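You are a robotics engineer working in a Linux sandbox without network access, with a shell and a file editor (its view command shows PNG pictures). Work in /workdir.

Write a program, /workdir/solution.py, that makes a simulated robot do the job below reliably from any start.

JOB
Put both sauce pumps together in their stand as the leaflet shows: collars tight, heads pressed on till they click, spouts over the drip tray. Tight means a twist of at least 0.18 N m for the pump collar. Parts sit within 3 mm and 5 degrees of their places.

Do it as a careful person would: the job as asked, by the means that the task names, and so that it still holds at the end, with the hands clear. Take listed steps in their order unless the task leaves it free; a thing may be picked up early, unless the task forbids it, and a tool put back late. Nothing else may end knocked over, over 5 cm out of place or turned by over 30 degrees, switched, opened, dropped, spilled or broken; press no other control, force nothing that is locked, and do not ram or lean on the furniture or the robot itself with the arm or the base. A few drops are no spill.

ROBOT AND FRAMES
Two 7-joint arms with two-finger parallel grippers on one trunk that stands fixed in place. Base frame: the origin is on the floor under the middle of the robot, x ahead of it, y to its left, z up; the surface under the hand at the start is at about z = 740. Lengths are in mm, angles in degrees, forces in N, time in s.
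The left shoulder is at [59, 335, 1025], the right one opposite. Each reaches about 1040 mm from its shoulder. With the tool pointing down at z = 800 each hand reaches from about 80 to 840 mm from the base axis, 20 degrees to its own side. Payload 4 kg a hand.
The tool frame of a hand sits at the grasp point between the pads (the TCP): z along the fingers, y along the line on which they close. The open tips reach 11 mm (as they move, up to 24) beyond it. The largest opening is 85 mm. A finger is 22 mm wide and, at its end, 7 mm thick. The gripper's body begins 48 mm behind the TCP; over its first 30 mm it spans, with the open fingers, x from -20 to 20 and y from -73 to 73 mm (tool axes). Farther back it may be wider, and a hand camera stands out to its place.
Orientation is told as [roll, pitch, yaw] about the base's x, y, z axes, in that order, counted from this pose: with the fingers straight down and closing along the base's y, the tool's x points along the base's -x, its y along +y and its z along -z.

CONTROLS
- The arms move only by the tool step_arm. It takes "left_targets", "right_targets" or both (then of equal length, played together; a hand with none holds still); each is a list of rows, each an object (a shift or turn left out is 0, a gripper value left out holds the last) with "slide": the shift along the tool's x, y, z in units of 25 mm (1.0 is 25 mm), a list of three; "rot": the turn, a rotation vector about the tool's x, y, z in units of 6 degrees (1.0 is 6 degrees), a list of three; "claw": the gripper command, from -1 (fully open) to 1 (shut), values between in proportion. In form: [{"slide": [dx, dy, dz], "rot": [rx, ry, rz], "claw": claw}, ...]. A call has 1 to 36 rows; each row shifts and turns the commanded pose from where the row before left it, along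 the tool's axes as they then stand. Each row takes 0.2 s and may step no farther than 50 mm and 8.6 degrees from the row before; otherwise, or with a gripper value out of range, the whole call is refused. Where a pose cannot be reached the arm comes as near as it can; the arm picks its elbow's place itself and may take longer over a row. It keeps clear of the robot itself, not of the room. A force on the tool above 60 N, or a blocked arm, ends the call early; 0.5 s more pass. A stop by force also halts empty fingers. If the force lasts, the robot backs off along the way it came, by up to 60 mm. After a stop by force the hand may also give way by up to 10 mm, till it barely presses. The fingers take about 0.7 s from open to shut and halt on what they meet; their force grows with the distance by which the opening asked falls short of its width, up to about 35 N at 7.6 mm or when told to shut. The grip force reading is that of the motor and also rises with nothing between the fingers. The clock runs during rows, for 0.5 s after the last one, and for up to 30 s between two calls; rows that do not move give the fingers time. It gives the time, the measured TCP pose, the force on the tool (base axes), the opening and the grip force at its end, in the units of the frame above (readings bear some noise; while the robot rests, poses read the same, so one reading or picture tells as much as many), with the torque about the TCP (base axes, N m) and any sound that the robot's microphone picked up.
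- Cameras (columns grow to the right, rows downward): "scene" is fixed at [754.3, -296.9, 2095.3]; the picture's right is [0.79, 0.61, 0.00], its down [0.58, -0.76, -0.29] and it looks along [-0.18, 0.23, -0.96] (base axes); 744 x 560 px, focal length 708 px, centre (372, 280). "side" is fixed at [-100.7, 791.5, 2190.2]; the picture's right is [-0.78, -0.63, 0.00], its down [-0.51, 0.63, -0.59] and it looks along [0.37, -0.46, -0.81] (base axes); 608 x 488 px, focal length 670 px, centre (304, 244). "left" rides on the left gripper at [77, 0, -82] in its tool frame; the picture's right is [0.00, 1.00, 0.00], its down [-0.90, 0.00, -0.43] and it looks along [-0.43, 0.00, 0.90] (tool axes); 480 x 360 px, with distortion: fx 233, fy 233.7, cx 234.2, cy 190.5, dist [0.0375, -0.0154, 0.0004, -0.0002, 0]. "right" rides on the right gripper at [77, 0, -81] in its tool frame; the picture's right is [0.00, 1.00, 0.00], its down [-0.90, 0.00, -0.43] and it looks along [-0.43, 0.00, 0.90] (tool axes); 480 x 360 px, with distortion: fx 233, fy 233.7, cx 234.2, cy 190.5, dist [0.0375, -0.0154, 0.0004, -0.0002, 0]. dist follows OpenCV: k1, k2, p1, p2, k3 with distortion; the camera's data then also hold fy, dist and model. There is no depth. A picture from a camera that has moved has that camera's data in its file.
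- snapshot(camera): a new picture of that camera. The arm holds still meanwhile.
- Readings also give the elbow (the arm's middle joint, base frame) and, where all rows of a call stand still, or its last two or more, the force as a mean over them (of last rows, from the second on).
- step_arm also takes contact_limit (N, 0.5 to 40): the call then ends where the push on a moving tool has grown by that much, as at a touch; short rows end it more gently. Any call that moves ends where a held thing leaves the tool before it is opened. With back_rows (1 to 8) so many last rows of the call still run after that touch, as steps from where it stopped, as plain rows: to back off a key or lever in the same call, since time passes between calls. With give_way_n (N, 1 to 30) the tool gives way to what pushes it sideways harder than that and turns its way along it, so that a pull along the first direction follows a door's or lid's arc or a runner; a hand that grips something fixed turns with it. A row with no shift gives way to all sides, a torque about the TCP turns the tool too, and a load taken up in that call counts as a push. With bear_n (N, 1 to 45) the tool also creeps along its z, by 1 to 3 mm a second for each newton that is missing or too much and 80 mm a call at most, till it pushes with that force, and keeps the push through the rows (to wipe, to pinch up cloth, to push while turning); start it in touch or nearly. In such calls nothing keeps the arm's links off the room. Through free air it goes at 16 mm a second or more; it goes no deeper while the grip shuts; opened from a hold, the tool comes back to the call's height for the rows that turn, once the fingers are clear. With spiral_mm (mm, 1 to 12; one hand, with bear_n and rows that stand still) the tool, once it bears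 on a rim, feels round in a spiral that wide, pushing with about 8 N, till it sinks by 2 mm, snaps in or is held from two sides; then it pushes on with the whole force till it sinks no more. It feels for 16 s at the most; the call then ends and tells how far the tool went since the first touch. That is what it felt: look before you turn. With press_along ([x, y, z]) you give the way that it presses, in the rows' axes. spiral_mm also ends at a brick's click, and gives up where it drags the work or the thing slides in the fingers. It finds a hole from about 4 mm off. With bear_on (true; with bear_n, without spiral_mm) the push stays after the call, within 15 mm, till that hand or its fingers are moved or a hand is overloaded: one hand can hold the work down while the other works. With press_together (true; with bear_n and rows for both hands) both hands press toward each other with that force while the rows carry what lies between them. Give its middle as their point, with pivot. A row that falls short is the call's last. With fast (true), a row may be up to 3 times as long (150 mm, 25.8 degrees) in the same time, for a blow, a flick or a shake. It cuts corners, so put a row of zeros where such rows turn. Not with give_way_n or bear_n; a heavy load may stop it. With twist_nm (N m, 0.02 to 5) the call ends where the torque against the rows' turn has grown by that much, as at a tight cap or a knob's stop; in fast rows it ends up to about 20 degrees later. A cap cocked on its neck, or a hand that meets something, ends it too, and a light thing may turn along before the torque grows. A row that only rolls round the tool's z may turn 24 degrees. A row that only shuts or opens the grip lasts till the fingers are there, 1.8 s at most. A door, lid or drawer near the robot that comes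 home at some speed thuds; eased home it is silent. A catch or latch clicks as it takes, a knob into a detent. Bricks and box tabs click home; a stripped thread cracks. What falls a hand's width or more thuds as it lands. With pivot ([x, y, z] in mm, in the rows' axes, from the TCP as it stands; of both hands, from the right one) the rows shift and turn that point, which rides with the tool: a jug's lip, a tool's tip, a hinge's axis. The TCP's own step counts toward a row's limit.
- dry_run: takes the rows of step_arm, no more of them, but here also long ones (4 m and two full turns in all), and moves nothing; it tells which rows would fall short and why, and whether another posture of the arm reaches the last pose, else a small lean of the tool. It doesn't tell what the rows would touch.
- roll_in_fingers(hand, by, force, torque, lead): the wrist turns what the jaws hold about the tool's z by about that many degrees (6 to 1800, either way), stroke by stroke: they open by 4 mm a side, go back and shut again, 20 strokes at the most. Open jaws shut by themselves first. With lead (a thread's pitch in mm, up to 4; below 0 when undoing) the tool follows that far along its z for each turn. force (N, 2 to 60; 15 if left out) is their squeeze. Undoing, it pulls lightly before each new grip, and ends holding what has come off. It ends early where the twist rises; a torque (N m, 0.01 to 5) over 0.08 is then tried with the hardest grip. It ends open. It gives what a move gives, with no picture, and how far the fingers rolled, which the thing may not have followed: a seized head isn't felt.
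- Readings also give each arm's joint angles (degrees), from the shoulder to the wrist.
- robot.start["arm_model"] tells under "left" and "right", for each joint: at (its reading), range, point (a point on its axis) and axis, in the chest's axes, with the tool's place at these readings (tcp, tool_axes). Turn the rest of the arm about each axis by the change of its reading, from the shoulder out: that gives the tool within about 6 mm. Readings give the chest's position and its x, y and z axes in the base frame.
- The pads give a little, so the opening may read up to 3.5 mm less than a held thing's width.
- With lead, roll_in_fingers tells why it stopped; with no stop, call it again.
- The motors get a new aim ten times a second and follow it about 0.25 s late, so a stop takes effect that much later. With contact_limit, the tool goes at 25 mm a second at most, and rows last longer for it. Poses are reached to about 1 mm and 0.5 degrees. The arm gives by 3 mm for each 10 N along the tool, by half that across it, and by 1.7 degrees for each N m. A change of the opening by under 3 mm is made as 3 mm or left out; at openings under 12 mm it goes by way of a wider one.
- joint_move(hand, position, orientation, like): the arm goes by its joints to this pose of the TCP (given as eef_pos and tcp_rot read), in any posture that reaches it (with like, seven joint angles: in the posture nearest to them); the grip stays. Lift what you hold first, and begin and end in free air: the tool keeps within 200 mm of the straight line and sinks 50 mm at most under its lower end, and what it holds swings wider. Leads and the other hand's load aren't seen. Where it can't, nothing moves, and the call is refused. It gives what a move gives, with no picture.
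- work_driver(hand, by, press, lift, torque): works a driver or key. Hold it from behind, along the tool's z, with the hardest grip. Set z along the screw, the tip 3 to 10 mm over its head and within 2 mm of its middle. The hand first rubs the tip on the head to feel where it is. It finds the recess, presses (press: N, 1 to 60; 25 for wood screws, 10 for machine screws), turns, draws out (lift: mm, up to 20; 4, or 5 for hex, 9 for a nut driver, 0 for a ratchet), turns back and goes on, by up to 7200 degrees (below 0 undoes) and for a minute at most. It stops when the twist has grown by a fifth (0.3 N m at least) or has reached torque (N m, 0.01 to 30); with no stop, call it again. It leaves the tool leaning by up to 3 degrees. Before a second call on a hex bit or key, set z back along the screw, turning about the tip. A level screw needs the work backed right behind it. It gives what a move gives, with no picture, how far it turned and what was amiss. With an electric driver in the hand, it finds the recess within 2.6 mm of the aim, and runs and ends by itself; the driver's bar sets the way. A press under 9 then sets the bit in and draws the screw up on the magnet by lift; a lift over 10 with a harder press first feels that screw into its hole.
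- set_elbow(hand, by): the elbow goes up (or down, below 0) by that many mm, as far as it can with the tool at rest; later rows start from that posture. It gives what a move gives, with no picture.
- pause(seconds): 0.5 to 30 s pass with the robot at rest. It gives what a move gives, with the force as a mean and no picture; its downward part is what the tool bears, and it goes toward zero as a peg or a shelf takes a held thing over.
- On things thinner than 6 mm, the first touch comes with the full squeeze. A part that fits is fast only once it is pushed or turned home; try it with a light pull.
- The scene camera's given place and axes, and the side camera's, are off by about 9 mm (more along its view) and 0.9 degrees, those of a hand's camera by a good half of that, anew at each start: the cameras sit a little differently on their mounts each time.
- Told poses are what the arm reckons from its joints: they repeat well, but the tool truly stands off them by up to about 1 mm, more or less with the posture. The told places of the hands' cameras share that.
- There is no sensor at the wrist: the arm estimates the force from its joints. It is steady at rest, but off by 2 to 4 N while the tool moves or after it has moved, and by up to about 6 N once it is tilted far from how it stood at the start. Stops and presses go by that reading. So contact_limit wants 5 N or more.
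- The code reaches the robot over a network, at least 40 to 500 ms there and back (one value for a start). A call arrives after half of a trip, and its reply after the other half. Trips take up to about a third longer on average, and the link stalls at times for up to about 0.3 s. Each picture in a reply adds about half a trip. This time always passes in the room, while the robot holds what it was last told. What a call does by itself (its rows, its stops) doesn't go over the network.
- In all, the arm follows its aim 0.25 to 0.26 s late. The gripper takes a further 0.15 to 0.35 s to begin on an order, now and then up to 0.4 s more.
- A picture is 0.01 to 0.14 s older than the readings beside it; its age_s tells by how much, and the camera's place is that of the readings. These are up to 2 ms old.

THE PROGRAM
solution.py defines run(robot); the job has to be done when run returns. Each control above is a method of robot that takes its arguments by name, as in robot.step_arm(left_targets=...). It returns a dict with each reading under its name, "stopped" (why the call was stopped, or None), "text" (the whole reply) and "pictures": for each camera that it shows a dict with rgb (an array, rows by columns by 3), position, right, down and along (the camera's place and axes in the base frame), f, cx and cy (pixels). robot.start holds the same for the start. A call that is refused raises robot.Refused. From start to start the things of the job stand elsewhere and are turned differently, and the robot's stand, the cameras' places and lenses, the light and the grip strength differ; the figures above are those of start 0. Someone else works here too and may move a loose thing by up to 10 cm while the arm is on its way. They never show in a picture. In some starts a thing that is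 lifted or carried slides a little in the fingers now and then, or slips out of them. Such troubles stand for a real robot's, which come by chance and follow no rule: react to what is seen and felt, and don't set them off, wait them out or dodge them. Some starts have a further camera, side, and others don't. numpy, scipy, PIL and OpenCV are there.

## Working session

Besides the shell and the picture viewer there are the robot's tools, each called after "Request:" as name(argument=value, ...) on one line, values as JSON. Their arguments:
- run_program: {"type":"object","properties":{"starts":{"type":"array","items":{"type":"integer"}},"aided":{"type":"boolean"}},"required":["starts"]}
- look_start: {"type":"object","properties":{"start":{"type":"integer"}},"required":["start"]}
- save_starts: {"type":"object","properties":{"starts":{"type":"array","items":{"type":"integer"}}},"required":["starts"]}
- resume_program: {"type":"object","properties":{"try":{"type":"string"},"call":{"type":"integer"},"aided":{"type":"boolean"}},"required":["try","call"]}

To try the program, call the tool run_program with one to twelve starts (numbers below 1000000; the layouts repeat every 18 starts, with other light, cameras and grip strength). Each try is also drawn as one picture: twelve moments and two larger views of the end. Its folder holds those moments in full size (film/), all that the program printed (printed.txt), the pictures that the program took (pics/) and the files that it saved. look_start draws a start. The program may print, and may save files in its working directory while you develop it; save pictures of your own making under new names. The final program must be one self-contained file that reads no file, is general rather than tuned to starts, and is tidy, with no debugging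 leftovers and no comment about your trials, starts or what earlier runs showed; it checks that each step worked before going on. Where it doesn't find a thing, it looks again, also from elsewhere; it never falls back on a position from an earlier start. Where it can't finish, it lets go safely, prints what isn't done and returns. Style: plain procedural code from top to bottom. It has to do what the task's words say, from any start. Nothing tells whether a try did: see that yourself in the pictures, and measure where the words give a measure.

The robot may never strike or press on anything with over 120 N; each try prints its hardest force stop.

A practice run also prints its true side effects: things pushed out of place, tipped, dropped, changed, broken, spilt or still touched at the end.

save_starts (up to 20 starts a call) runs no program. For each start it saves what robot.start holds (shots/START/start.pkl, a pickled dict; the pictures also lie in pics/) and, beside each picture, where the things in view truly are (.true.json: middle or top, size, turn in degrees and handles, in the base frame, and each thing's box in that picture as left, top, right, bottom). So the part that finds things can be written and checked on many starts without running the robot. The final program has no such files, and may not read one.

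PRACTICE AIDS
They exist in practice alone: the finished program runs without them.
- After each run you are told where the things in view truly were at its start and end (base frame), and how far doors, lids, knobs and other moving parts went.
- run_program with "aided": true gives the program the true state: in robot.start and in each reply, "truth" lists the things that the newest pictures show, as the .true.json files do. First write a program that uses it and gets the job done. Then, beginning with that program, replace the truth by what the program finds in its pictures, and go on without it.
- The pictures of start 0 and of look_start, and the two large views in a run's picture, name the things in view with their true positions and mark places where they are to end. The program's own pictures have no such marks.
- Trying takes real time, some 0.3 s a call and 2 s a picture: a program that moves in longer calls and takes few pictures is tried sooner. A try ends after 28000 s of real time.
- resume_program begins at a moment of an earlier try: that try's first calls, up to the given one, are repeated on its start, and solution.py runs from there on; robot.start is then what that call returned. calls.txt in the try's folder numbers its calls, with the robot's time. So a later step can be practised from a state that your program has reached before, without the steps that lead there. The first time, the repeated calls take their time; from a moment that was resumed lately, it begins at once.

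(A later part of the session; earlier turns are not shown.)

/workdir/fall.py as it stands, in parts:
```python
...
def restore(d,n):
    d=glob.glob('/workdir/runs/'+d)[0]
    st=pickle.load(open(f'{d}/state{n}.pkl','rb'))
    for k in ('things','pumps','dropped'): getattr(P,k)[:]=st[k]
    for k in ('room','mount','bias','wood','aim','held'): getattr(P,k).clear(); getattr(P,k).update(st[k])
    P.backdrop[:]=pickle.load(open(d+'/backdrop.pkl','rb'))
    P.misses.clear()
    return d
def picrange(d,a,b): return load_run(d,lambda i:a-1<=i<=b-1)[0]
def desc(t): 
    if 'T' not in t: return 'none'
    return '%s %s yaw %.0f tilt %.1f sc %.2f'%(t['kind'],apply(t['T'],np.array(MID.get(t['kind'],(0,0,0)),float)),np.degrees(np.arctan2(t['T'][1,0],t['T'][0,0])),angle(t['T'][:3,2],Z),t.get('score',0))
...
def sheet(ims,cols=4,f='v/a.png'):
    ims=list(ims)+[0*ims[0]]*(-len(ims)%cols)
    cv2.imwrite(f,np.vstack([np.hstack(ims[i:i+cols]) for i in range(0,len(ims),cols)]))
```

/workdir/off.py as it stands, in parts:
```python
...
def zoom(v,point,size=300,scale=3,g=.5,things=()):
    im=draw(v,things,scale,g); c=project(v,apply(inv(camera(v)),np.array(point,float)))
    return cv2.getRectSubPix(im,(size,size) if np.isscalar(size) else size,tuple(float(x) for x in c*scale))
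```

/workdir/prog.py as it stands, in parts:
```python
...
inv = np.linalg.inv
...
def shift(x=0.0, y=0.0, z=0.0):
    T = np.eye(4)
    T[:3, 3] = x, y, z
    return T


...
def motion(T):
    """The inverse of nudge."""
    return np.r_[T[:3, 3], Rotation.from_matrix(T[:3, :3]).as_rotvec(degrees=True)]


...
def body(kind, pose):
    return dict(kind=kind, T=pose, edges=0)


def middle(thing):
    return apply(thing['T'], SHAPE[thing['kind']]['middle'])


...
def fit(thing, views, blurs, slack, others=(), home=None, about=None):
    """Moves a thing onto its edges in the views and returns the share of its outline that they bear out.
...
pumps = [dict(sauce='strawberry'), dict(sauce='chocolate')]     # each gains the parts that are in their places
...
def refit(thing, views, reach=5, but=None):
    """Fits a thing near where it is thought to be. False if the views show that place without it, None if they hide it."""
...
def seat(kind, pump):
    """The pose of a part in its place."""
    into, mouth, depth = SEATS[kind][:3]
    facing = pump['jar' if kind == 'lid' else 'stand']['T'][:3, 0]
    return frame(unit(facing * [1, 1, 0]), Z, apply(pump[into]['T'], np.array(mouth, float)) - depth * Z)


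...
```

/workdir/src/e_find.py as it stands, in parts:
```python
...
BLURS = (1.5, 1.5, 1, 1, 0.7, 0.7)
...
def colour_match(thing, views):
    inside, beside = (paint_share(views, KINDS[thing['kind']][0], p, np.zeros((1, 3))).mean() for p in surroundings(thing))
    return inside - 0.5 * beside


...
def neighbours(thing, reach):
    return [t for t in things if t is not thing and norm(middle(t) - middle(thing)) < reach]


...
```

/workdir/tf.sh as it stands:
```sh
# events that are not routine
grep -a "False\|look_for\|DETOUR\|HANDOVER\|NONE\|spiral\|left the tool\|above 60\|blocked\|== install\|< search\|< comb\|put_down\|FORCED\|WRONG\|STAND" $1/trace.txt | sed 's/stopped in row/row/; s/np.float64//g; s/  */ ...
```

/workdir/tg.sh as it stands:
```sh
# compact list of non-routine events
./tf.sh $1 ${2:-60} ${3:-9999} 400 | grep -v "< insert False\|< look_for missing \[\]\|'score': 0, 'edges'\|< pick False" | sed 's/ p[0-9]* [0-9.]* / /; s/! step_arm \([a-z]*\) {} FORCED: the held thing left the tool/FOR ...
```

Request:
run_program(starts=[231,232,233,234,235,236,237,238,239], aided=true)

```text
start 231: the program ran to its end; ended at 815 s after 399 calls; force stops 0; side effects: none; picture: runs/029_start231/film.png
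truly, at the start (base frame, mm): pump stand middle [500.0, -1.0, 762.0], turned -79.0 degrees; strawberry jar middle [555.0, 300.0, 789.0], turned -90.0 degrees; jar lid middle [503.0, 407.0, 752.0], turned -160.0 degrees; pump barrel middle [455.0, 310.0, 796.0], turned -90.0 degrees; valve ball middle [586.0, 349.0, 757.0], turned -7.0 degrees; pump plunger middle [408.0, 328.0, 801.0], turned -1.0 degrees; chocolate jar middle [550.0, -380.0, 785.0], turned 43.0 degrees; jar lid middle [589.0, -215.0, 762.0], turned 174.0 degrees; pump barrel middle [441.0, -386.0, 786.0], turned 100.0 degrees; valve ball middle [529.0, -215.0, 757.0], turned -100.0 degrees; pump plunger middle [497.0, -264.0, 801.0], turned 3.0 degrees; drip tray middle [310.0, -245.0, 759.0], turned -90.0 degrees; pump collar middle [556.0, 155.0, 763.0], turned 29.0 degrees; pump head middle [358.0, 256.0, 763.0], turned 86.0 degrees; pump collar middle [380.0, -180.0, 763.0], turned -90.0 degrees; pump head middle [380.0, -276.0, 763.0], turned 0.0 degrees
truly, at the end (base frame, mm): pump stand middle [500.0, -1.0, 762.0], turned -79.0 degrees; strawberry jar middle [527.0, 53.0, 787.0], turned -80.0 degrees; jar lid middle [546.0, -40.0, 832.0], turned 99.0 degrees; pump barrel middle [546.0, -40.0, 806.0], turned -125.0 degrees; valve ball middle [546.0, -40.0, 770.0], turned -134.0 degrees; pump plunger middle [527.0, 53.0, 842.0], turned -31.0 degrees; chocolate jar middle [546.0, -40.0, 787.0], turned 100.0 degrees; jar lid middle [527.0, 53.0, 832.0], turned -81.0 degrees; pump barrel middle [527.0, 54.0, 806.0], turned 155.0 degrees; pump plunger middle [546.0, -40.0, 842.0], turned 20.0 degrees; drip tray middle [448.0, -12.0, 757.0], turned 101.0 degrees; pump collar middle [546.0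, -40.0, 846.0], turned 40.0 degrees; pump head middle [492.0, 46.0, 895.0], turned -79.0 degrees; pump collar middle [527.0, 53.0, 846.0], turned -111.0 degrees; pump head middle [511.0, -47.0, 895.0], turned -79.0 degrees; pump parts board middle [440.0, -245.0, 759.0], turned -90.0 degrees
Both pumps are put together.
 str:52 cho:28 lid:28 lid:31 bar:30 bar:29 bal:36 bal:28 plu:24 plu:27 col:110 col:112 hea:41 hea:49 tra:37 | real 642 cpu 60 calls 400

start 232: the program ran to its end; ended at 1804 s after 854 calls; force stops 0; side effects: none; picture: runs/029_start232/film.png
truly, at the start (base frame, mm): pump stand middle [502.0, -62.0, 762.0], turned -93.0 degrees; strawberry jar middle [608.0, 265.0, 786.0], turned -96.0 degrees; jar lid middle [512.0, 109.0, 762.0], turned -65.0 degrees; pump barrel middle [457.0, 199.0, 796.0], turned 48.0 degrees; valve ball middle [380.0, 102.0, 757.0], turned -26.0 degrees; pump plunger middle [315.0, 211.0, 801.0], turned -114.0 degrees; chocolate jar middle [590.0, -443.0, 784.0], turned -158.0 degrees; jar lid middle [584.0, -292.0, 762.0], turned 4.0 degrees; pump barrel middle [393.0, -322.0, 796.0], turned 175.0 degrees; valve ball middle [513.0, -352.0, 757.0], turned 179.0 degrees; pump plunger middle [366.0, -372.0, 801.0], turned 163.0 degrees; drip tray middle [284.0, -199.0, 759.0], turned -116.0 degrees; pump collar middle [517.0, 335.0, 753.0], turned -160.0 degrees; pump head middle [366.0, 214.0, 763.0], turned 179.0 degrees; pump collar middle [390.0, -270.0, 763.0], turned -97.0 degrees; pump head middle [430.0, -449.0, 753.0], turned -99.0 degrees
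truly, at the end (base frame, mm): pump stand middle [502.0, -62.0, 762.0], turned -93.0 degrees; strawberry jar middle [542.0, -16.0, 787.0], turned -94.0 degrees; jar lid middle [542.0, -16.0, 832.0], turned -95.0 degrees; pump barrel middle [542.0, -16.0, 806.0], turned 27.0 degrees; valve ball middle [542.0, -16.0, 770.0], turned -45.0 degrees; pump plunger middle [538.0, -111.0, 842.0], turned 156.0 degrees; chocolate jar middle [537.0, -111.0, 787.0], turned 86.0 degrees; jar lid middle [538.0, -111.0, 832.0], turned -95.0 degrees; pump barrel middle [537.0, -111.0, 806.0], turned -160.0 degrees; valve ball middle [537.0, -111.0, 770.0], turned 56.0 degrees; pump plunger middle [542.0, -16.0, 842.0], turned -172.0 degrees; drip tray middle [449.0, -58.0, 757.0], turned -92.0 degrees; pump collar middle [542.0, -16.0, 846.0], turned 122.0 degrees; pump head middle [506.0, -15.0, 895.0], turned -93.0 degrees; pump collar middle [538.0, -111.0, 846.0], turned -113.0 degrees; pump head middle [502.0, -110.0, 895.0], turned -92.0 degrees
 135 p41   288.6   WRONG WAY UP, now strawberry jar [339.2  20.3 779. ] yaw 139 tilt 180.0 sc 0.56 | err [ 0.2 -0.7 -0. ] tyaw 139.0 ttilt 180
Stopped: a tray is nowhere to be seen. Not in place: drip tray.
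 str:236 cho:34 lid:26 lid:41 bar:28 bar:28 bal:28 bal:25 plu:25 plu:33 col:112 col:112 hea:47 hea:42 | real 1169 cpu 185 calls 855

start 233: the program ran to its end; ended at 929 s after 465 calls; force stops 0; side effects: none; picture: runs/029_start233/film.png
truly, at the start (base frame, mm): pump stand middle [558.0, -5.0, 762.0], turned 167.0 degrees; strawberry jar middle [729.0, 289.0, 786.0], turned 62.0 degrees; jar lid middle [674.0, 186.0, 762.0], turned -110.0 degrees; pump barrel middle [425.0, 316.0, 796.0], turned 93.0 degrees; valve ball middle [423.0, 142.0, 757.0], turned -103.0 degrees; pump plunger middle [489.0, 323.0, 801.0], turned 149.0 degrees; chocolate jar middle [661.0, -367.0, 786.0], turned -48.0 degrees; jar lid middle [669.0, -227.0, 762.0], turned -58.0 degrees; pump barrel middle [551.0, -399.0, 786.0], turned -32.0 degrees; valve ball middle [555.0, -199.0, 757.0], turned -24.0 degrees; pump plunger middle [554.0, -239.0, 801.0], turned -91.0 degrees; drip tray middle [381.0, -281.0, 759.0], turned -88.0 degrees; pump collar middle [498.0, 132.0, 761.0], turned 83.0 degrees; pump head middle [386.0, 232.0, 763.0], turned 14.0 degrees; pump collar middle [484.0, -161.0, 763.0], turned -11.0 degrees; pump head middle [478.0, -268.0, 763.0], turned -1.0 degrees
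truly, at the end (base frame, mm): pump stand middle [558.0, -5.0, 762.0], turned 167.0 degrees; strawberry jar middle [598.0, -51.0, 787.0], turned -14.0 degrees; jar lid middle [504.0, -31.0, 832.0], turned 166.0 degrees; pump barrel middle [503.0, -32.0, 806.0], turned 49.0 degrees; valve ball middle [597.0, -51.0, 770.0], turned -73.0 degrees; pump plunger middle [504.0, -32.0, 842.0], turned 111.0 degrees; chocolate jar middle [504.0, -31.0, 787.0], turned -13.0 degrees; jar lid middle [598.0, -51.0, 832.0], turned -15.0 degrees; pump barrel middle [597.0, -51.0, 806.0], turned -1.0 degrees; valve ball middle [503.0, -32.0, 770.0], turned -51.0 degrees; pump plunger middle [597.0, -51.0, 842.0], turned -68.0 degrees; drip tray middle [569.0, 48.0, 757.0], turned -13.0 degrees; pump collar middle [504.0, -31.0, 846.0], turned 12.0 degrees; pump head middle [511.0, 3.0, 896.0], turned 168.0 degrees; pump collar middle [598.0, -51.0, 846.0], turned -10.0 degrees; pump head middle [605.0, -16.0, 895.0], turned 168.0 degrees
Both pumps are put together.
 str:30 cho:31 lid:23 lid:30 bar:30 bar:28 bal:29 bal:30 plu:41 plu:28 col:111 col:104 hea:87 hea:52 tra:33 | real 738 cpu 88 calls 466

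start 234: the program ran to its end; ended at 925 s after 440 calls; force stops 0; side effects: none; picture: runs/029_start234/film.png
truly, at the start (base frame, mm): pump stand middle [618.0, 5.0, 762.0], turned -14.0 degrees; strawberry jar middle [723.0, 271.0, 787.0], turned -119.0 degrees; jar lid middle [650.0, 188.0, 762.0], turned -94.0 degrees; pump barrel middle [587.0, 298.0, 796.0], turned 16.0 degrees; valve ball middle [582.0, 153.0, 757.0], turned -77.0 degrees; pump plunger middle [530.0, 249.0, 801.0], turned 32.0 degrees; chocolate jar middle [684.0, -311.0, 789.0], turned -172.0 degrees; jar lid middle [670.0, -188.0, 762.0], turned -29.0 degrees; pump barrel middle [498.0, -366.0, 786.0], turned 42.0 degrees; valve ball middle [606.0, -275.0, 757.0], turned 2.0 degrees; pump plunger middle [532.0, -299.0, 801.0], turned 90.0 degrees; drip tray middle [374.0, -245.0, 759.0], turned -113.0 degrees; pump collar middle [474.0, 186.0, 763.0], turned -94.0 degrees; pump head middle [406.0, 311.0, 760.0], turned -121.0 degrees; pump collar middle [477.0, -178.0, 763.0], turned -89.0 degrees; pump head middle [478.0, -274.0, 763.0], turned 1.0 degrees
truly, at the end (base frame, mm): pump stand middle [618.0, 5.0, 762.0], turned -14.0 degrees; strawberry jar middle [580.0, 52.0, 787.0], turned 166.0 degrees; jar lid middle [675.0, 29.0, 832.0], turned -14.0 degrees; pump barrel middle [675.0, 29.0, 806.0], turned 31.0 degrees; valve ball middle [580.0, 52.0, 770.0], turned -154.0 degrees; pump plunger middle [579.0, 52.0, 842.0], turned 8.0 degrees; chocolate jar middle [674.0, 29.0, 787.0], turned -14.0 degrees; jar lid middle [580.0, 52.0, 832.0], turned -14.0 degrees; pump barrel middle [580.0, 52.0, 806.0], turned 72.0 degrees; pump plunger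 middle [674.0, 28.0, 842.0], turned 70.0 degrees; drip tray middle [604.0, -48.0, 757.0], turned -14.0 degrees; pump collar middle [675.0, 29.0, 846.0], turned -46.0 degrees; pump head middle [570.0, 17.0, 895.0], turned -14.0 degrees; pump collar middle [580.0, 52.0, 846.0], turned -118.0 degrees; pump head middle [666.0, -7.0, 895.0], turned -14.0 degrees; pump parts board middle [539.0, 246.0, 759.0], turned -94.0 degrees
Both pumps are put together.
 str:52 cho:36 lid:30 lid:28 bar:30 bar:30 bal:87 bal:29 plu:30 plu:29 col:115 col:113 hea:67 hea:62 tra:33 | real 742 cpu 64 calls 441

start 235: the program ran to its end; ended at 891 s after 471 calls; force stops 0; side effects: none; picture: runs/029_start235/film.png
truly, at the start (base frame, mm): pump stand middle [482.0, -4.0, 762.0], turned -21.0 degrees; strawberry jar middle [595.0, 313.0, 789.0], turned 51.0 degrees; jar lid middle [476.0, 385.0, 754.0], turned -77.0 degrees; pump barrel middle [655.0, 156.0, 753.0], turned -111.0 degrees; valve ball middle [318.0, 193.0, 757.0], turned -103.0 degrees; pump plunger middle [507.0, 301.0, 801.0], turned -19.0 degrees; chocolate jar middle [619.0, -333.0, 787.0], turned 82.0 degrees; jar lid middle [523.0, -239.0, 762.0], turned -4.0 degrees; pump barrel middle [589.0, -216.0, 796.0], turned 156.0 degrees; valve ball middle [375.0, -308.0, 757.0], turned -54.0 degrees; pump plunger middle [435.0, -241.0, 801.0], turned 28.0 degrees; drip tray middle [300.0, -291.0, 759.0], turned -75.0 degrees; pump collar middle [458.0, 147.0, 763.0], turned -169.0 degrees; pump head middle [315.0, 290.0, 763.0], turned 136.0 degrees; pump collar middle [380.0, -180.0, 763.0], turned -90.0 degrees; pump head middle [440.0, -390.0, 753.0], turned 65.0 degrees
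truly, at the end (base frame, mm): pump stand middle [482.0, -4.0, 762.0], turned -21.0 degrees; strawberry jar middle [451.0, 48.0, 787.0], turned -22.0 degrees; jar lid middle [451.0, 48.0, 832.0], turned 157.0 degrees; pump barrel middle [450.0, 48.0, 806.0], turned 154.0 degrees; valve ball middle [541.0, 13.0, 770.0], turned -71.0 degrees; pump plunger middle [451.0, 49.0, 842.0], turned -38.0 degrees; chocolate jar middle [541.0, 13.0, 787.0], turned 159.0 degrees; jar lid middle [541.0, 12.0, 832.0], turned -22.0 degrees; valve ball middle [450.0, 48.0, 770.0], turned -23.0 degrees; pump plunger middle [542.0, 13.0, 842.0], turned 50.0 degrees; drip tray middle [462.0, -54.0, 757.0], turned -21.0 degrees; pump collar middle [541.0, 12.0, 846.0], turned -155.0 degrees; pump head middle [529.0, -21.0, 895.0], turned -21.0 degrees; pump collar middle [451.0, 48.0, 846.0], turned -93.0 degrees; pump head middle [438.0, 15.0, 895.0], turned -21.0 degrees; pump parts board middle [440.0, -245.0, 759.0], turned -90.0 degrees
Both pumps are put together.
 str:50 cho:31 lid:22 lid:30 bar:27 bar:76 bal:84 bal:26 plu:24 plu:30 col:95 col:105 hea:75 hea:47 tra:25 | real 719 cpu 65 calls 472

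start 236: the program ran to its end; ended at 794 s after 401 calls; force stops 0; side effects: none; picture: runs/029_start236/film.png
truly, at the start (base frame, mm): pump stand middle [454.0, 11.0, 762.0], turned -100.0 degrees; strawberry jar middle [694.0, 266.0, 789.0], turned 65.0 degrees; jar lid middle [682.0, 174.0, 762.0], turned 107.0 degrees; pump barrel middle [487.0, 221.0, 796.0], turned 14.0 degrees; valve ball middle [466.0, 159.0, 757.0], turned 87.0 degrees; pump plunger middle [499.0, 278.0, 801.0], turned -139.0 degrees; chocolate jar middle [654.0, -320.0, 789.0], turned -139.0 degrees; jar lid middle [632.0, -191.0, 762.0], turned -180.0 degrees; pump barrel middle [529.0, -158.0, 796.0], turned -89.0 degrees; valve ball middle [539.0, -270.0, 757.0], turned 168.0 degrees; pump plunger middle [513.0, -387.0, 791.0], turned 54.0 degrees; drip tray middle [371.0, -305.0, 759.0], turned -69.0 degrees; pump collar middle [637.0, 390.0, 753.0], turned -60.0 degrees; pump head middle [392.0, 280.0, 760.0], turned -127.0 degrees; pump collar middle [480.0, -180.0, 763.0], turned -90.0 degrees; pump head middle [473.0, -275.0, 763.0], turned 175.0 degrees
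truly, at the end (base frame, mm): pump stand middle [454.0, 11.0, 762.0], turned -100.0 degrees; strawberry jar middle [499.0, 53.0, 787.0], turned 79.0 degrees; jar lid middle [483.0, -42.0, 832.0], turned 78.0 degrees; pump barrel middle [500.0, 53.0, 806.0], turned -4.0 degrees; valve ball middle [500.0, 53.0, 770.0], turned 79.0 degrees; pump plunger middle [482.0, -42.0, 842.0], turned 178.0 degrees; chocolate jar middle [482.0, -43.0, 787.0], turned -101.0 degrees; jar lid middle [500.0, 53.0, 832.0], turned -102.0 degrees; pump barrel middle [482.0, -42.0, 806.0], turned -75.0 degrees; pump plunger middle [500.0, 53.0, 842.0], turned 89.0 degrees; drip tray middle [401.0, 20.0, 757.0], turned 80.0 degrees; pump collar middle [483.0, -42.0, 846.0], turned -170.0 degrees; pump head middle [447.0, -36.0, 895.0], turned -100.0 degrees; pump collar middle [500.0, 53.0, 846.0], turned -141.0 degrees; pump head middle [465.0, 60.0, 895.0], turned -100.0 degrees; pump parts board middle [540.0, -245.0, 759.0], turned -90.0 degrees
Both pumps are put together.
 str:47 cho:30 lid:24 lid:28 bar:26 bar:27 bal:29 bal:29 plu:25 plu:28 col:119 col:104 hea:46 hea:40 tra:39 | real 643 cpu 58 calls 402

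start 237: the program ran to its end; ended at 764 s after 407 calls; force stops 0; side effects: none; picture: runs/029_start237/film.png
truly, at the start (base frame, mm): pump stand middle [473.0, 5.0, 762.0], turned 157.0 degrees; strawberry jar middle [589.0, 292.0, 789.0], turned -124.0 degrees; jar lid middle [602.0, 198.0, 762.0], turned -91.0 degrees; pump barrel middle [503.0, 314.0, 796.0], turned -91.0 degrees; valve ball middle [525.0, 154.0, 757.0], turned 88.0 degrees; pump plunger middle [503.0, 249.0, 801.0], turned -91.0 degrees; chocolate jar middle [624.0, -366.0, 786.0], turned 159.0 degrees; jar lid middle [571.0, -185.0, 762.0], turned -98.0 degrees; pump barrel middle [438.0, -374.0, 786.0], turned 21.0 degrees; valve ball middle [529.0, -402.0, 747.0], turned -139.0 degrees; pump plunger middle [583.0, -259.0, 801.0], turned 154.0 degrees; drip tray middle [357.0, -350.0, 759.0], turned 94.0 degrees; pump collar middle [389.0, 187.0, 763.0], turned -165.0 degrees; pump head middle [408.0, 276.0, 763.0], turned -73.0 degrees; pump collar middle [429.0, -178.0, 763.0], turned -89.0 degrees; pump head middle [430.0, -274.0, 763.0], turned 1.0 degrees
truly, at the end (base frame, mm): pump stand middle [473.0, 5.0, 762.0], turned 157.0 degrees; strawberry jar middle [503.0, -48.0, 787.0], turned 156.0 degrees; jar lid middle [503.0, -49.0, 832.0], turned -25.0 degrees; pump barrel middle [503.0, -48.0, 806.0], turned -130.0 degrees; valve ball middle [503.0, -48.0, 770.0], turned -36.0 degrees; pump plunger middle [503.0, -48.0, 842.0], turned -116.0 degrees; chocolate jar middle [415.0, -10.0, 787.0], turned 156.0 degrees; jar lid middle [415.0, -10.0, 832.0], turned 155.0 degrees; pump barrel middle [415.0, -10.0, 806.0], turned 56.0 degrees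; valve ball middle [415.0, -10.0, 770.0], turned -170.0 degrees; pump plunger middle [415.0, -11.0, 842.0], turned 173.0 degrees; drip tray middle [493.0, 55.0, 757.0], turned 157.0 degrees; pump collar middle [415.0, -10.0, 846.0], turned -169.0 degrees; pump head middle [517.0, -15.0, 895.0], turned 157.0 degrees; pump collar middle [503.0, -49.0, 846.0], turned -109.0 degrees; pump head middle [429.0, 22.0, 895.0], turned 157.0 degrees
Both pumps are put together.
 str:47 cho:29 lid:29 lid:30 bar:27 bar:29 bal:28 bal:28 plu:26 plu:27 col:96 col:105 hea:50 hea:43 tra:23 | real 641 cpu 55 calls 408

start 238: the program ran to its end; ended at 882 s after 459 calls; force stops 0; side effects: none; picture: runs/029_start238/film.png
truly, at the start (base frame, mm): pump stand middle [375.0, 2.0, 762.0], turned 164.0 degrees; strawberry jar middle [546.0, 329.0, 789.0], turned -54.0 degrees; jar lid middle [416.0, 402.0, 752.0], turned -124.0 degrees; pump barrel middle [408.0, 212.0, 796.0], turned -152.0 degrees; valve ball middle [519.0, 165.0, 757.0], turned -161.0 degrees; pump plunger middle [352.0, 219.0, 801.0], turned 161.0 degrees; chocolate jar middle [513.0, -385.0, 784.0], turned -180.0 degrees; jar lid middle [555.0, -195.0, 762.0], turned -90.0 degrees; pump barrel middle [431.0, -367.0, 786.0], turned -76.0 degrees; valve ball middle [421.0, -309.0, 757.0], turned 31.0 degrees; pump plunger middle [499.0, -254.0, 801.0], turned 169.0 degrees; drip tray middle [328.0, -220.0, 759.0], turned 20.0 degrees; pump collar middle [592.0, 189.0, 763.0], turned -90.0 degrees; pump head middle [279.0, 201.0, 760.0], turned -31.0 degrees; pump collar middle [367.0, -329.0, 763.0], turned -99.0 degrees; pump head middle [586.0, -420.0, 753.0], turned -2.0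 degrees
truly, at the end (base frame, mm): pump stand middle [375.0, 2.0, 762.0], turned 164.0 degrees; strawberry jar middle [411.0, -46.0, 787.0], turned 164.0 degrees; jar lid middle [319.0, -21.0, 832.0], turned 162.0 degrees; pump barrel middle [411.0, -45.0, 806.0], turned 173.0 degrees; valve ball middle [411.0, -45.0, 770.0], turned -105.0 degrees; pump plunger middle [318.0, -21.0, 842.0], turned 125.0 degrees; chocolate jar middle [318.0, -21.0, 787.0], turned 163.0 degrees; jar lid middle [411.0, -46.0, 832.0], turned 163.0 degrees; pump barrel middle [319.0, -21.0, 806.0], turned -34.0 degrees; pump plunger middle [411.0, -45.0, 842.0], turned -158.0 degrees; drip tray middle [389.0, 54.0, 757.0], turned -15.0 degrees; pump collar middle [411.0, -46.0, 846.0], turned -134.0 degrees; pump head middle [327.0, 14.0, 895.0], turned 166.0 degrees; pump collar middle [319.0, -21.0, 846.0], turned -131.0 degrees; pump head middle [420.0, -10.0, 895.0], turned 165.0 degrees; pump parts board middle [440.0, 245.0, 759.0], turned -90.0 degrees
Both pumps are put together.
 str:59 cho:30 lid:25 lid:26 bar:24 bar:27 bal:28 bal:83 plu:27 plu:26 col:98 col:117 hea:49 hea:51 tra:74 | real 717 cpu 68 calls 460

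start 239: the program ran to its end; ended at 946 s after 414 calls; force stops 0; side effects: none; picture: runs/029_start239/film.png
truly, at the start (base frame, mm): pump stand middle [485.0, -7.0, 762.0], turned -15.0 degrees; strawberry jar middle [535.0, 247.0, 789.0], turned 109.0 degrees; jar lid middle [595.0, 395.0, 754.0], turned 174.0 degrees; pump barrel middle [389.0, 243.0, 796.0], turned 27.0 degrees; valve ball middle [511.0, 401.0, 747.0], turned 54.0 degrees; pump plunger middle [315.0, 249.0, 801.0], turned -44.0 degrees; chocolate jar middle [588.0, -335.0, 789.0], turned -22.0 degrees; jar lid middle [576.0, -206.0, 762.0], turned -49.0 degrees; pump barrel middle [490.0, -286.0, 796.0], turned -114.0 degrees; valve ball middle [409.0, -349.0, 757.0], turned 177.0 degrees; pump plunger middle [506.0, -399.0, 791.0], turned 153.0 degrees; drip tray middle [287.0, -304.0, 759.0], turned 128.0 degrees; pump collar middle [528.0, 138.0, 761.0], turned -14.0 degrees; pump head middle [379.0, 346.0, 760.0], turned 160.0 degrees; pump collar middle [380.0, -180.0, 763.0], turned -90.0 degrees; pump head middle [380.0, -276.0, 763.0], turned 0.0 degrees
truly, at the end (base frame, mm): pump stand middle [485.0, -7.0, 762.0], turned -15.0 degrees; strawberry jar middle [448.0, 41.0, 787.0], turned -16.0 degrees; jar lid middle [449.0, 40.0, 832.0], turned 164.0 degrees; pump barrel middle [542.0, 17.0, 806.0], turned 10.0 degrees; valve ball middle [542.0, 17.0, 770.0], turned -7.0 degrees; pump plunger middle [449.0, 40.0, 842.0], turned -60.0 degrees; chocolate jar middle [542.0, 17.0, 787.0], turned -16.0 degrees; jar lid middle [542.0, 17.0, 832.0], turned -17.0 degrees; pump barrel middle [449.0, 40.0, 806.0], turned -71.0 degrees; pump plunger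 middle [542.0, 17.0, 842.0], turned -164.0 degrees; drip tray middle [470.0, -58.0, 757.0], turned 165.0 degrees; pump collar middle [449.0, 40.0, 846.0], turned -119.0 degrees; pump head middle [440.0, 6.0, 895.0], turned -15.0 degrees; pump collar middle [542.0, 17.0, 846.0], turned -105.0 degrees; pump head middle [533.0, -18.0, 895.0], turned -15.0 degrees; pump parts board middle [446.0, 251.0, 759.0], turned -90.0 degrees
Both pumps are put together.
 str:54 cho:36 lid:33 lid:33 bar:32 bar:34 bal:37 bal:34 plu:32 plu:33 col:112 col:117 hea:57 hea:57 tra:70 | real 685 cpu 59 calls 415
```

```bash
cd /workdir; ./tg.sh runs/029_start232 | cut -c1-190; grep -n "== install tray" -A150 runs/029_start232/trace.txt | grep -v "refit True" | cut -c1-200 | head -80
```

```text
 65 search left mat [425 182 739] yaw -1 tilt 0 sc 0.77 
 65 search right mat [ 440 -294 740] yaw -0 tilt 0 sc 0.80 
 65 search strawberry jar [608 265 785] yaw 84 tilt 11 sc 0.84 | err [ 0 0 -0] tyaw -96 ttilt 12 
 65 search chocolate jar [ 589 -443 783] yaw 22 tilt 8 sc 0.79 | err [-0 -0 -0] tyaw -158 ttilt 8
 65 search tray [ 283 -198 759] yaw 64 tilt 0 sc 0.85 | err [-0 0 0] tyaw -116 ttilt 0 
 65 search lid [512 109 762] yaw 115 tilt 0 sc 1.02 | err [0 0 0] tyaw -65 ttilt 0 
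 65 search lid [ 584 -292 762] yaw -176 tilt 0 sc 1.01 | err [ 0 -0 0] tyaw 4 ttilt 0 
 65 search head [ 430 -448 753] yaw -98 tilt 0 sc 0.95 | err [0 0 0] tyaw -99 ttilt 0 
 65 search head [365 214. 763] yaw 180 tilt 0 sc 0.90 | err [-0 0. 0] tyaw 179 ttilt 0 
 65 search collar [517 335 753] yaw -0 tilt 0 sc 1.06 | err [0 0 0] tyaw -160 ttilt 0 
 65 search collar [ 390 -269 763] yaw -0 tilt 0 sc 1.03 | err [0 0 0] tyaw -97 ttilt 0 
 65 search barrel [ 393 -321 796] yaw -0 tilt 0 sc 0.94 | err [0 0 0] tyaw 175 ttilt 0 
 65 search barrel [457 198 796] yaw 0 tilt 0 sc 0.80 | err [ 0 -0 0] tyaw 48 ttilt 0
 65 search plunger [ 366 -371 801. ] yaw -0 tilt 0 sc 0.77 | err [0 0 0. ] tyaw 163 ttilt 0
 65 search plunger [315 210 801. ] yaw -6 tilt 0 sc 0.73 | err [ 0 -0 -0. ] tyaw -114 ttilt 0 
 65 search ball [ 513 -351 757. ] yaw 0 tilt 0 sc 1.14 | err [ 0 0 -0. ] tyaw 179 ttilt 0 
 65 search ball [380 102 757. ] yaw 0 tilt 0 sc 1.04 | err [ 0 0 -0. ] tyaw -26 ttilt 0 
 65 == install strawberry jar
 75 ! step_arm left {} row 5 (left hand): the held thing left the tool; the commanded pose is now the ['heard: thud'] [593, 2
 77 put_down None
 93 search strawberry jar [632. 389 767. ] yaw 81 tilt 90 sc 0.90 | err [-0. 0 0. ] tyaw 114 ttilt 90
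 101 comb strawberry jar [631 390. 767. ] yaw 92 tilt 90 sc 0.87 | err [-0 1. -0. ] tyaw 114 ttilt 90 edges 706 at [634 384 7
 102 make_plan left price 3 tilt 135 w 74 HANDOVER at [629 394 767. ] 
 129 put_down None
 135 WRONG WAY UP, now strawberry jar [339 20 779. ] yaw 139 tilt 180 sc 0.56 | err [ 0 -0 -0. ] tyaw 139 ttilt 180
 136 make_plan right price 1 tilt 180 w 54 HANDOVER at [339 20 784] 
 163 put_down None
 221 == install lid
 242 ! step_arm right spiral
 474 == install tray
 497 in_place False
 497 make_plan NONE 
 513 search tray [ 492 -203 758. ] yaw -2 tilt 86 sc 0.56 | err [ 43 -145 1. ] tyaw -92 ttilt 0 
 541 search tray [ 435 -548 759] yaw -0 tilt 90 sc 0.47 | err [ -13 -490 2] tyaw -92 ttilt 0 
 549 comb tray [ 434 -548 759] yaw 0 tilt 90 sc 0.36 | err [ -14 -490 2] tyaw -92 ttilt 0 edges 478 at [ 435 -547 759]
 555 comb tray [872 77. 759] yaw 6 tilt 90 sc 0.60 | err [423 135. 2] tyaw -92 ttilt 0 edges 254 at [800. 75. 745.]
 564 comb tray [ 356 -559. 749] yaw -0 tilt 0 sc 0.36 | err [ -92 -501. -7] tyaw -92 ttilt 0 edges 709 at [ 390. -530. 745.]
 588 search tray [ 509 -164 761] yaw 179 tilt 82 sc 0.51 | err [ 60 -106 4] tyaw -92 ttilt 0
 615 search tray [ 466 -547 759] yaw -180 tilt 90 sc 0.48 | err [ 17 -489 2] tyaw -92 ttilt 0 
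 646 comb tray [ 410 -538 762] yaw -0 tilt 62 sc 0.48 | err [ -38 -480 5] tyaw -92 ttilt 0 edges 605 at [ 385. -525. 745.]
 646 make_plan NONE 
 662 search tray [ 507 -238 759] yaw 177 tilt 0 sc 0.44 | err [ 58 -180 2] tyaw -92 ttilt 0 
 691 search tray [ 344 -559 747] yaw -1 tilt 180 sc 0.37 | err [-104 -501 -9] tyaw -92 ttilt 0 
 698 comb tray [ 351 -559. 749] yaw 0 tilt 0 sc 0.38 | err [ -97 -501. -7] tyaw -92 ttilt 0 edges 591 at [ 344 -559 748]
 741 search tray [ 523 -167 759] yaw 179 tilt 90 sc 0.41 | err [ 74 -109 2] tyaw -92 ttilt 0
 768 search tray [ 419 -556 751] yaw 178 tilt 169 sc 0.18 | err [ -29 -498 -5] tyaw -92 ttilt 0 
 784 comb tray [ 494. -559 749] yaw -0 tilt 0 sc 0.36 | err [ 45. -501 -7] tyaw -92 ttilt 0 edges 554 at [ 455. -520. 745.]
 810 search tray [ 493 -169 766] yaw 5 tilt 23 sc 0.27 | err [ 44 -111 9] tyaw -92 ttilt 0
 828 search tray [ 725. -399 749] yaw 161 tilt 0 sc 0.17 | err [ 276. -341 -7] tyaw -92 ttilt 0
 853 look_for missing ['tray']
383: 474 p120  954.0 == install tray
384- 476 p120  957.8 < make_plan left price 10.2 tilt 45 w 41  at [ 283.7 -198.3  758.5] 
385- 476 p120  957.8 > pick 
389- 484 p122  970.3 < pick True w 41.1 53.7 
390- 484 p122  970.3 > insert 
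391- 486 p123  973.4   in hand moved(tool) [-1.   1.1  0.1] [-0.8 -0.2 -0.3] w 41.1 tray [404.9 -57.9 934.8] yaw 88 tilt 0.4 sc 0.54 | err [-0.1  0.1  0.8] tyaw -92.0 ttilt 0
394- 489 p124  976.7   in hand moved(tool) [ 0.  -1.3  0.4] [0.3 0.4 1.3] w 41.1 tray [447.3 -59.  767.5] yaw 86 tilt 0.9 sc 0.61 | err [-0.7 -0.   0.5] tyaw -93.0 ttilt 0
395- 490 p124  976.7   ! step_arm left {'contact_limit': 6} stopped in row 4 (left hand): the force on the tool changed by as much as was asked; the c [] [452.1, 19.5, 778.8] F [-1.4, 1.1, 2.3] w 41.1
396- 490 p124  978.5 < insert True w 41.1 53.7 
397- 492 p124  981.4 > in_place 
401- 497 p127  992.8 < in_place False w 53.9 53.7 
402- 497 p127  992.8 < make_plan NONE 
403- 497 p127  992.8 > look_for missing ['tray']
404- 506 p130 1010.8   ! set_elbow left {'by': np.float64(25.923720535025723)} None [] [580.5, 259.2, 944.7] F [0.0, 1.2, 2.5] w 85.1
405- 513 p134 1021.6   < search tray [ 492.6 -203.1  758. ] yaw -2 tilt 86.1 sc 0.56 | err [  43.6 -145.1    1. ] tyaw -92.0 ttilt 0 
406- 522 p136 1043.0   ! set_elbow right {'by': np.float64(28.75442081306437)} None [] [489.7, -182.2, 951.5] F [1.9, -0.5, -0.7] w 85.1
407- 523 p137 1044.5   < comb {'score': 0, 'edges': 0} edges 0 at [ 492.7 -202.1  758. ] cpu 3
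408- 533 p140 1064.2   ! set_elbow right {'by': np.float64(27.68638080884648)} None [] [579.8, -259.4, 944.9] F [0.3, -1.9, -0.7] w 85.1
409- 538 p142 1072.6   ! set_elbow right {'by': np.float64(12.539864276067192)} None [] [278.6, -250.0, 945.6] F [2.9, -1.7, -0.2] w 85.1
410- 541 p144 1076.0   < search tray [ 435.6 -548.5  759.9] yaw -0 tilt 90.0 sc 0.47 | err [ -13.4 -490.5    2.9] tyaw -92.0 ttilt 0 
411- 548 p146 1094.4   ! set_elbow right {'by': np.float64(23.62290467699927)} None [] [440.6, -361.4, 951.1] F [0.4, -0.3, -0.1] w 85.1
412- 549 p147 1095.9   < comb tray [ 434.1 -548.4  759.9] yaw 0 tilt 90.0 sc 0.36 | err [ -14.9 -490.4    2.9] tyaw -92.0 ttilt 0 edges 478 at [ 435.6 -547.5  759.9] cpu 3
413- 555 p149 1114.3   < comb tray [872.6  77.  759.9] yaw 6 tilt 90.0 sc 0.60 | err [423.6 135.    2.9] tyaw -92.0 ttilt 0 edges 254 at [800.  75. 745.] cpu 3
414- 563 p151 1138.1   ! set_elbow right {'by': np.float64(18.49246520846441)} None [] [395.7, -361.2, 950.5] F [1.4, -0.1, 0.3] w 85.1
415- 564 p152 1139.4   < comb tray [ 356.4 -559.   749.5] yaw -0 tilt 0.0 sc 0.36 | err [ -92.6 -501.    -7.5] tyaw -92.0 ttilt 0 edges 709 at [ 390. -530.  745.] cpu 3
416- 572 p155 1162.3   < comb {'score': 0, 'edges': 0} edges 0 at [ 200. -370.  745.] cpu 3
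417- 588 p162 1193.9   < search tray [ 509.9 -164.5  761.2] yaw 179 tilt 82.7 sc 0.51 | err [  60.9 -106.5    4.2] tyaw -92.0 ttilt 0 cpu 2
418- 597 p164 1216.4   ! set_elbow right {'by': np.float64(26.34897540590464)} None [] [506.3, -146.2, 950.7] F [0.8, -1.1, -0.5] w 85.1
419- 598 p165 1217.9   < comb {'score': 0, 'edges': 0} edges 0 at [ 509.9 -165.4  761.1] cpu 4
420- 608 p168 1237.4   ! set_elbow right {'by': np.float64(23.197136729368594)} None [] [534.7, -209.7, 944.7] F [1.7, -1.5, -0.8] w 85.1
421- 615 p172 1247.8   < search tray [ 466.3 -547.2  759.9] yaw -180 tilt 90.0 sc 0.48 | err [  17.3 -489.2    2.9] tyaw -92.0 ttilt 0 
422- 622 p174 1267.2   ! set_elbow right {'by': np.float64(39.10087701169368)} None [] [471.5, -361.2, 951.0] F [2.6, -0.4, -1.0] w 85.1
423- 623 p175 1269.0   < comb {'score': 0, 'edges': 0} edges 0 at [ 466.3 -548.2  759.9] cpu 3
424- 629 p177 1287.3   < comb {'score': 0, 'edges': 0} edges 0 at [800.  75. 745.] cpu 3
425- 632 p177 1299.1   ! set_elbow left {'by': np.float64(51.836612572171134)} None [] [647.1, 250.0, 949.6] F [0.5, 1.4, 1.7] w 85.1
426- 637 p179 1310.5   ! set_elbow left {'by': np.float64(18.66953721486948)} None [] [650.4, 289.0, 951.5] F [-1.8, 1.5, 2.5] w 85.1
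427- 638 p180 1311.6   < comb {'score': 0, 'edges': 0} edges 0 at [645. 270. 745.] cpu 3
428- 646 p183 1334.6   < comb tray [ 410.5 -538.3  762.6] yaw -0 tilt 62.6 sc 0.48 | err [ -38.5 -480.3    5.6] tyaw -92.0 ttilt 0 edges 605 at [ 385. -525.  745.] cpu 4
429- 646 p183 1334.6 < look_for missing [] cpu 47
430- 646 p183 1334.6 < make_plan NONE 
431- 646 p183 1334.6 > look_for missing ['tray']
432- 662 p190 1368.4   < search tray [ 507.6 -238.4  759.5] yaw 177 tilt 0.0 sc 0.44 | err [  58.6 -180.4    2.5] tyaw -92.0 ttilt 0 
433- 669 p191 1384.7   ! set_elbow right {'by': np.float64(25.08774081770912)} None [] [488.1, -243.1, 950.9] F [2.6, -0.3, -0.2] w 85.1
434- 672 p192 1390.8   ! set_elbow right {'by': np.float64(42.346654985352416)} None [] [506.8, -218.8, 950.9] F [1.4, -0.9, 0.3] w 85.1
435- 673 p193 1392.6   < comb {'score': 0, 'edges': 0} edges 0 at [ 507.6 -238.4  758.5] cpu 3
436- 683 p196 1412.8   ! set_elbow right {'by': np.float64(24.838218846622112)} None [] [579.9, -259.6, 944.7] F [1.0, 0.0, -1.0] w 85.1
437- 688 p198 1421.2   ! set_elbow right {'by': np.float64(12.16994720884054)} None [] [278.7, -250.3, 945.4] F [2.3, -1.3, -0.3] w 85.1
438- 691 p200 1424.6   < search tray [ 344.6 -559.1  747.5] yaw -1 tilt 180.0 sc 0.37 | err [-104.4 -501.1   -9.5] tyaw -92.0 ttilt 0 
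439- 698 p203 1443.0   < comb tray [ 351.3 -559.   749.5] yaw 0 tilt 0.0 sc 0.38 | err [ -97.7 -501.    -7.5] tyaw -92.0 ttilt 0 edges 591 at [ 344.6 -559.1  748.5] cpu 4
440- 702 p203 1457.5   ! set_elbow right {'by': np.float64(11.67165602381533)} None [] [596.5, -400.1, 951.7] F [1.8, 0.1, -0.6] w 85.1
441- 707 p205 1467.8   ! set_elbow right {'by': np.float64(28.606920418928212)} None [] [599.8, -361.2, 949.7] F [1.2, -1.3, -0.4] w 85.1
442- 708 p206 1469.3   < comb {'score': 0, 'edges': 0} edges 0 at [ 595. -515.  745.] cpu 3
443- 712 p206 1482.2   ! set_elbow right {'by': np.float64(14.330830070705133)} None [] [461.0, -400.0, 950.0] F [1.7, -1.6, -0.4] w 85.1
444- 717 p209 1492.5   < comb {'score': 0, 'edges': 0} edges 0 at [ 460. -530.  745.] cpu 3
445- 725 p212 1514.7   < comb {'score': 0, 'edges': 0} edges 0 at [ 375. -530.  745.] cpu 3
446- 741 p219 1546.4   < search tray [ 523.2 -167.3  759.9] yaw 179 tilt 90.0 sc 0.41 | err [  74.2 -109.3    2.9] tyaw -92.0 ttilt 0 cpu 2
447- 746 p219 1559.2   ! set_elbow right {'by': np.float64(16.637019752012293)} None [] [532.8, -185.8, 950.0] F [2.1, -1.0, 0.1] w 85.1
448- 751 p222 1569.6   < comb {'score': 0, 'edges': 0} edges 0 at [ 523.2 -168.3  759.9] cpu 4
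449- 761 p225 1589.2   ! set_elbow right {'by': np.float64(24.455503129913495)} None [] [534.8, -209.9, 944.4] F [0.0, -1.0, -0.7] w 85.1
450- 768 p229 1599.7   < search tray [ 419.8 -556.3  751.4] yaw 178 tilt 169.0 sc 0.18 | err [ -29.2 -498.3   -5.6] tyaw -92.0 ttilt 0 
451- 774 p231 1615.9   < comb {'score': 0, 'edges': 0} edges 0 at [800.  70. 745.] cpu 3
452- 780 p232 1634.6   ! set_elbow right {'by': np.float64(24.456211486939992)} None [] [434.3, -378.2, 951.3] F [0.6, -0.1, -0.9] w 85.1
453- 783 p233 1640.8   ! set_elbow right {'by': np.float64(35.28707033893488)} None [] [460.3, -361.2, 951.0] F [1.2, -0.7, 0.0] w 85.1
454- 784 p234 1642.6   < comb tray [ 494.  -559.1  749.5] yaw -0 tilt 0.0 sc 0.36 | err [  45.  -501.1   -7.5] tyaw -92.0 ttilt 0 edges 554 at [ 455. -520.  745.] cpu 4
455- 788 p234 1656.6   ! set_elbow left {'by': np.float64(33.72488256596807)} None [] [646.7, 250.8, 950.8] F [-0.9, -0.9, 0.5] w 85.1
456- 793 p236 1667.8   ! set_elbow left {'by': np.float64(18.810693770540865)} None [] [651.6, 289.9, 950.5] F [-2.5, -0.5, 1.4] w 85.1
457- 794 p237 1668.9   < comb {'score': 0, 'edges': 0} edges 0 at [645. 270. 745.] cpu 3
458- 803 p240 1689.3   ! set_elbow left {'by': np.float64(26.20696321693208)} None [] [615.5, 229.5, 944.0] F [-1.7, -0.4, 1.2] w 85.1
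459- 810 p244 1700.1   < search tray [ 493.6 -169.4  766.6] yaw 5 tilt 23.6 sc 0.27 | err [  44.6 -111.4    9.6] tyaw -92.0 ttilt 0 cpu 2
460- 821 p247 1721.5   ! set_elbow right {'by': np.float64(21.57848623093969)} None [] [614.5, -229.5, 944.9] F [1.5, 0.9, -1.2] w 85.1
461- 828 p251 1732.2   < search tray [ 725.  -399.4  749.5] yaw 161 tilt 0.0 sc 0.17 | err [ 276.  -341.4   -7.5] tyaw -92.0 ttilt 0 cpu 2
462- 832 p251 1743.5   ! set_elbow right {'by': np.float64(18.996878947368714)} None [] [347.7, -9.5, 950.0] F [1.5, -0.8, -0.6] w 85.1
463- 837 p254 1754.2   < comb {'score': 0, 'edges': 0} edges 0 at [260.   0. 745.] cpu 3
464- 845 p256 1776.5   ! set_elbow right {'by': np.float64(35.294945652372235)} None [] [599.1, -361.3, 951.8] F [2.0, 0.0, -1.0] w 85.1
465- 846 p257 1778.1   < comb {'score': 0, 'edges': 0} edges 0 at [ 595. -490.  745.] cpu 3
466- 850 p257 1791.3   ! set_elbow right {'by': np.float64(17.531560126210024)} None [] [662.1, -400.4, 952.2] F [1.9, -0.4, -0.9] w 85.1
467- 853 p259 1797.3   < comb {'score': 0, 'edges': 0} edges 0 at [ 800. -480.  745.] cpu 3
468- 853 p259 1797.3 < look_for missing ['tray'] cpu 62
```

```bash
cd /workdir && sed -n 392,402p runs/029_start232/trace.txt | cut -c1-220; cat > f21.py <<'EOF'
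from f9 import *
d='029_start232'
full=restore(d,474); V=picrange(full,125,127)
pump=pumps[0]; home=seat('tray',pump)
part=[t for t in things if t['kind']=='tray'][0]
ims=[]
for n in (1,2,3):
    views=V[:n]
    part.update(T=home,placed=True,score=0); seen=refit(part,views,3); print(n,seen,desc(part),motion(inv(home)@part['T']))
    tries=[body('tray',shift(z=z)@home) for z in (0,5)]
    for t in tries:
        t['score']=fit(t,views,BLURS,(3,3,3,4,4,4),neighbours(part,200))+0.3*colour_match(t,views); print('   ',desc(t),motion(inv(home)@t['T']),t['edges'])
for v in V: ims.append(zoom(v,middle(part),(640,420),2.5,things=[]))
for v in V: ims.append(zoom(v,middle(part),(640,420),2.5,things=[part]))
sheet(ims,3)
EOF
rm -f v/a.png; python3 f21.py
```

```text
 486 p123  973.4   < refit True stand [502.  -61.3 762.5] yaw -93 tilt 0.0 sc 0.77 | err [-0.   0.7  0.5] tyaw -93.0 ttilt 0 
 486 p123  973.4   < refit True stand [502.  -61.3 762.5] yaw -93 tilt 0.0 sc 0.77 | err [-0.   0.7  0.5] tyaw -93.0 ttilt 0 
 489 p124  976.7   in hand moved(tool) [ 0.  -1.3  0.4] [0.3 0.4 1.3] w 41.1 tray [447.3 -59.  767.5] yaw 86 tilt 0.9 sc 0.61 | err [-0.7 -0.   0.5] tyaw -93.0 ttilt 0
 490 p124  976.7   ! step_arm left {'contact_limit': 6} stopped in row 4 (left hand): the force on the tool changed by as much as was asked; the c [] [452.1, 19.5, 778.8] F [-1.4, 1.1, 2.3] w 41.1
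 490 p124  978.5 < insert True w 41.1 53.7 
 492 p124  981.4 > in_place 
 493 p125  981.4   < refit True tray [448.4 -55.9 757.8] yaw -92 tilt 0.0 sc 0.95 | err [-0.6  2.1  0.8] tyaw -92.0 ttilt 0 
 495 p126  986.5   < refit True tray [448.9 -57.7 757.7] yaw -92 tilt 0.0 sc 0.62 | err [-0.1  0.3  0.7] tyaw -92.0 ttilt 0 
 497 p127  992.8   < refit True tray [448.7 -59.3 757.8] yaw -92 tilt 0.0 sc 0.54 | err [-0.3 -1.3  0.8] tyaw -92.0 ttilt 0 
 497 p127  992.8 < in_place False w 53.9 53.7 
 497 p127  992.8 < make_plan NONE 
1 True tray [448.44 -55.82 757.8 ] yaw -92 tilt 0.0 sc 0.95 [-3.61 -0.38 -0.01  0.   -0.    0.17]
    tray [448.42 -56.33 757.78] yaw -92 tilt 0.5 sc 0.94 [-3.07 -0.29 -0.03  0.51 -0.14  0.18] 99
    tray [448.09 -66.53 760.05] yaw -92 tilt 5.4 sc 0.68 [ 7.38  0.62  2.28  5.18 -1.66  0.22] 107
2 True tray [449.07 -57.74 757.77] yaw -92 tilt 0.0 sc 0.61 [-1.72  0.34 -0.04  0.   -0.01  0.85]
    tray [449.35 -57.91 758.98] yaw -92 tilt 11.6 sc 0.77 [-1.6   2.53  1.36 11.57  0.16  0.36] 253
    tray [449.35 -57.91 759.85] yaw -92 tilt 11.9 sc 0.76 [-1.66  2.58  2.24 11.85  0.58  0.44] 260
3 True tray [448.98 -59.33 757.82] yaw -92 tilt 0.0 sc 0.55 [-0.13  0.32  0.    0.    0.01  0.83]
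    tray [449.41 -59.77 759.2 ] yaw -92 tilt 11.3 sc 0.64 [ 0.28  2.64  1.57 11.35  0.    0.66] 425
    tray [449.51 -59.98 760.4 ] yaw -92 tilt 11.9 sc 0.70 [ 0.44  2.84  2.79 11.91  0.21  0.65] 424
```

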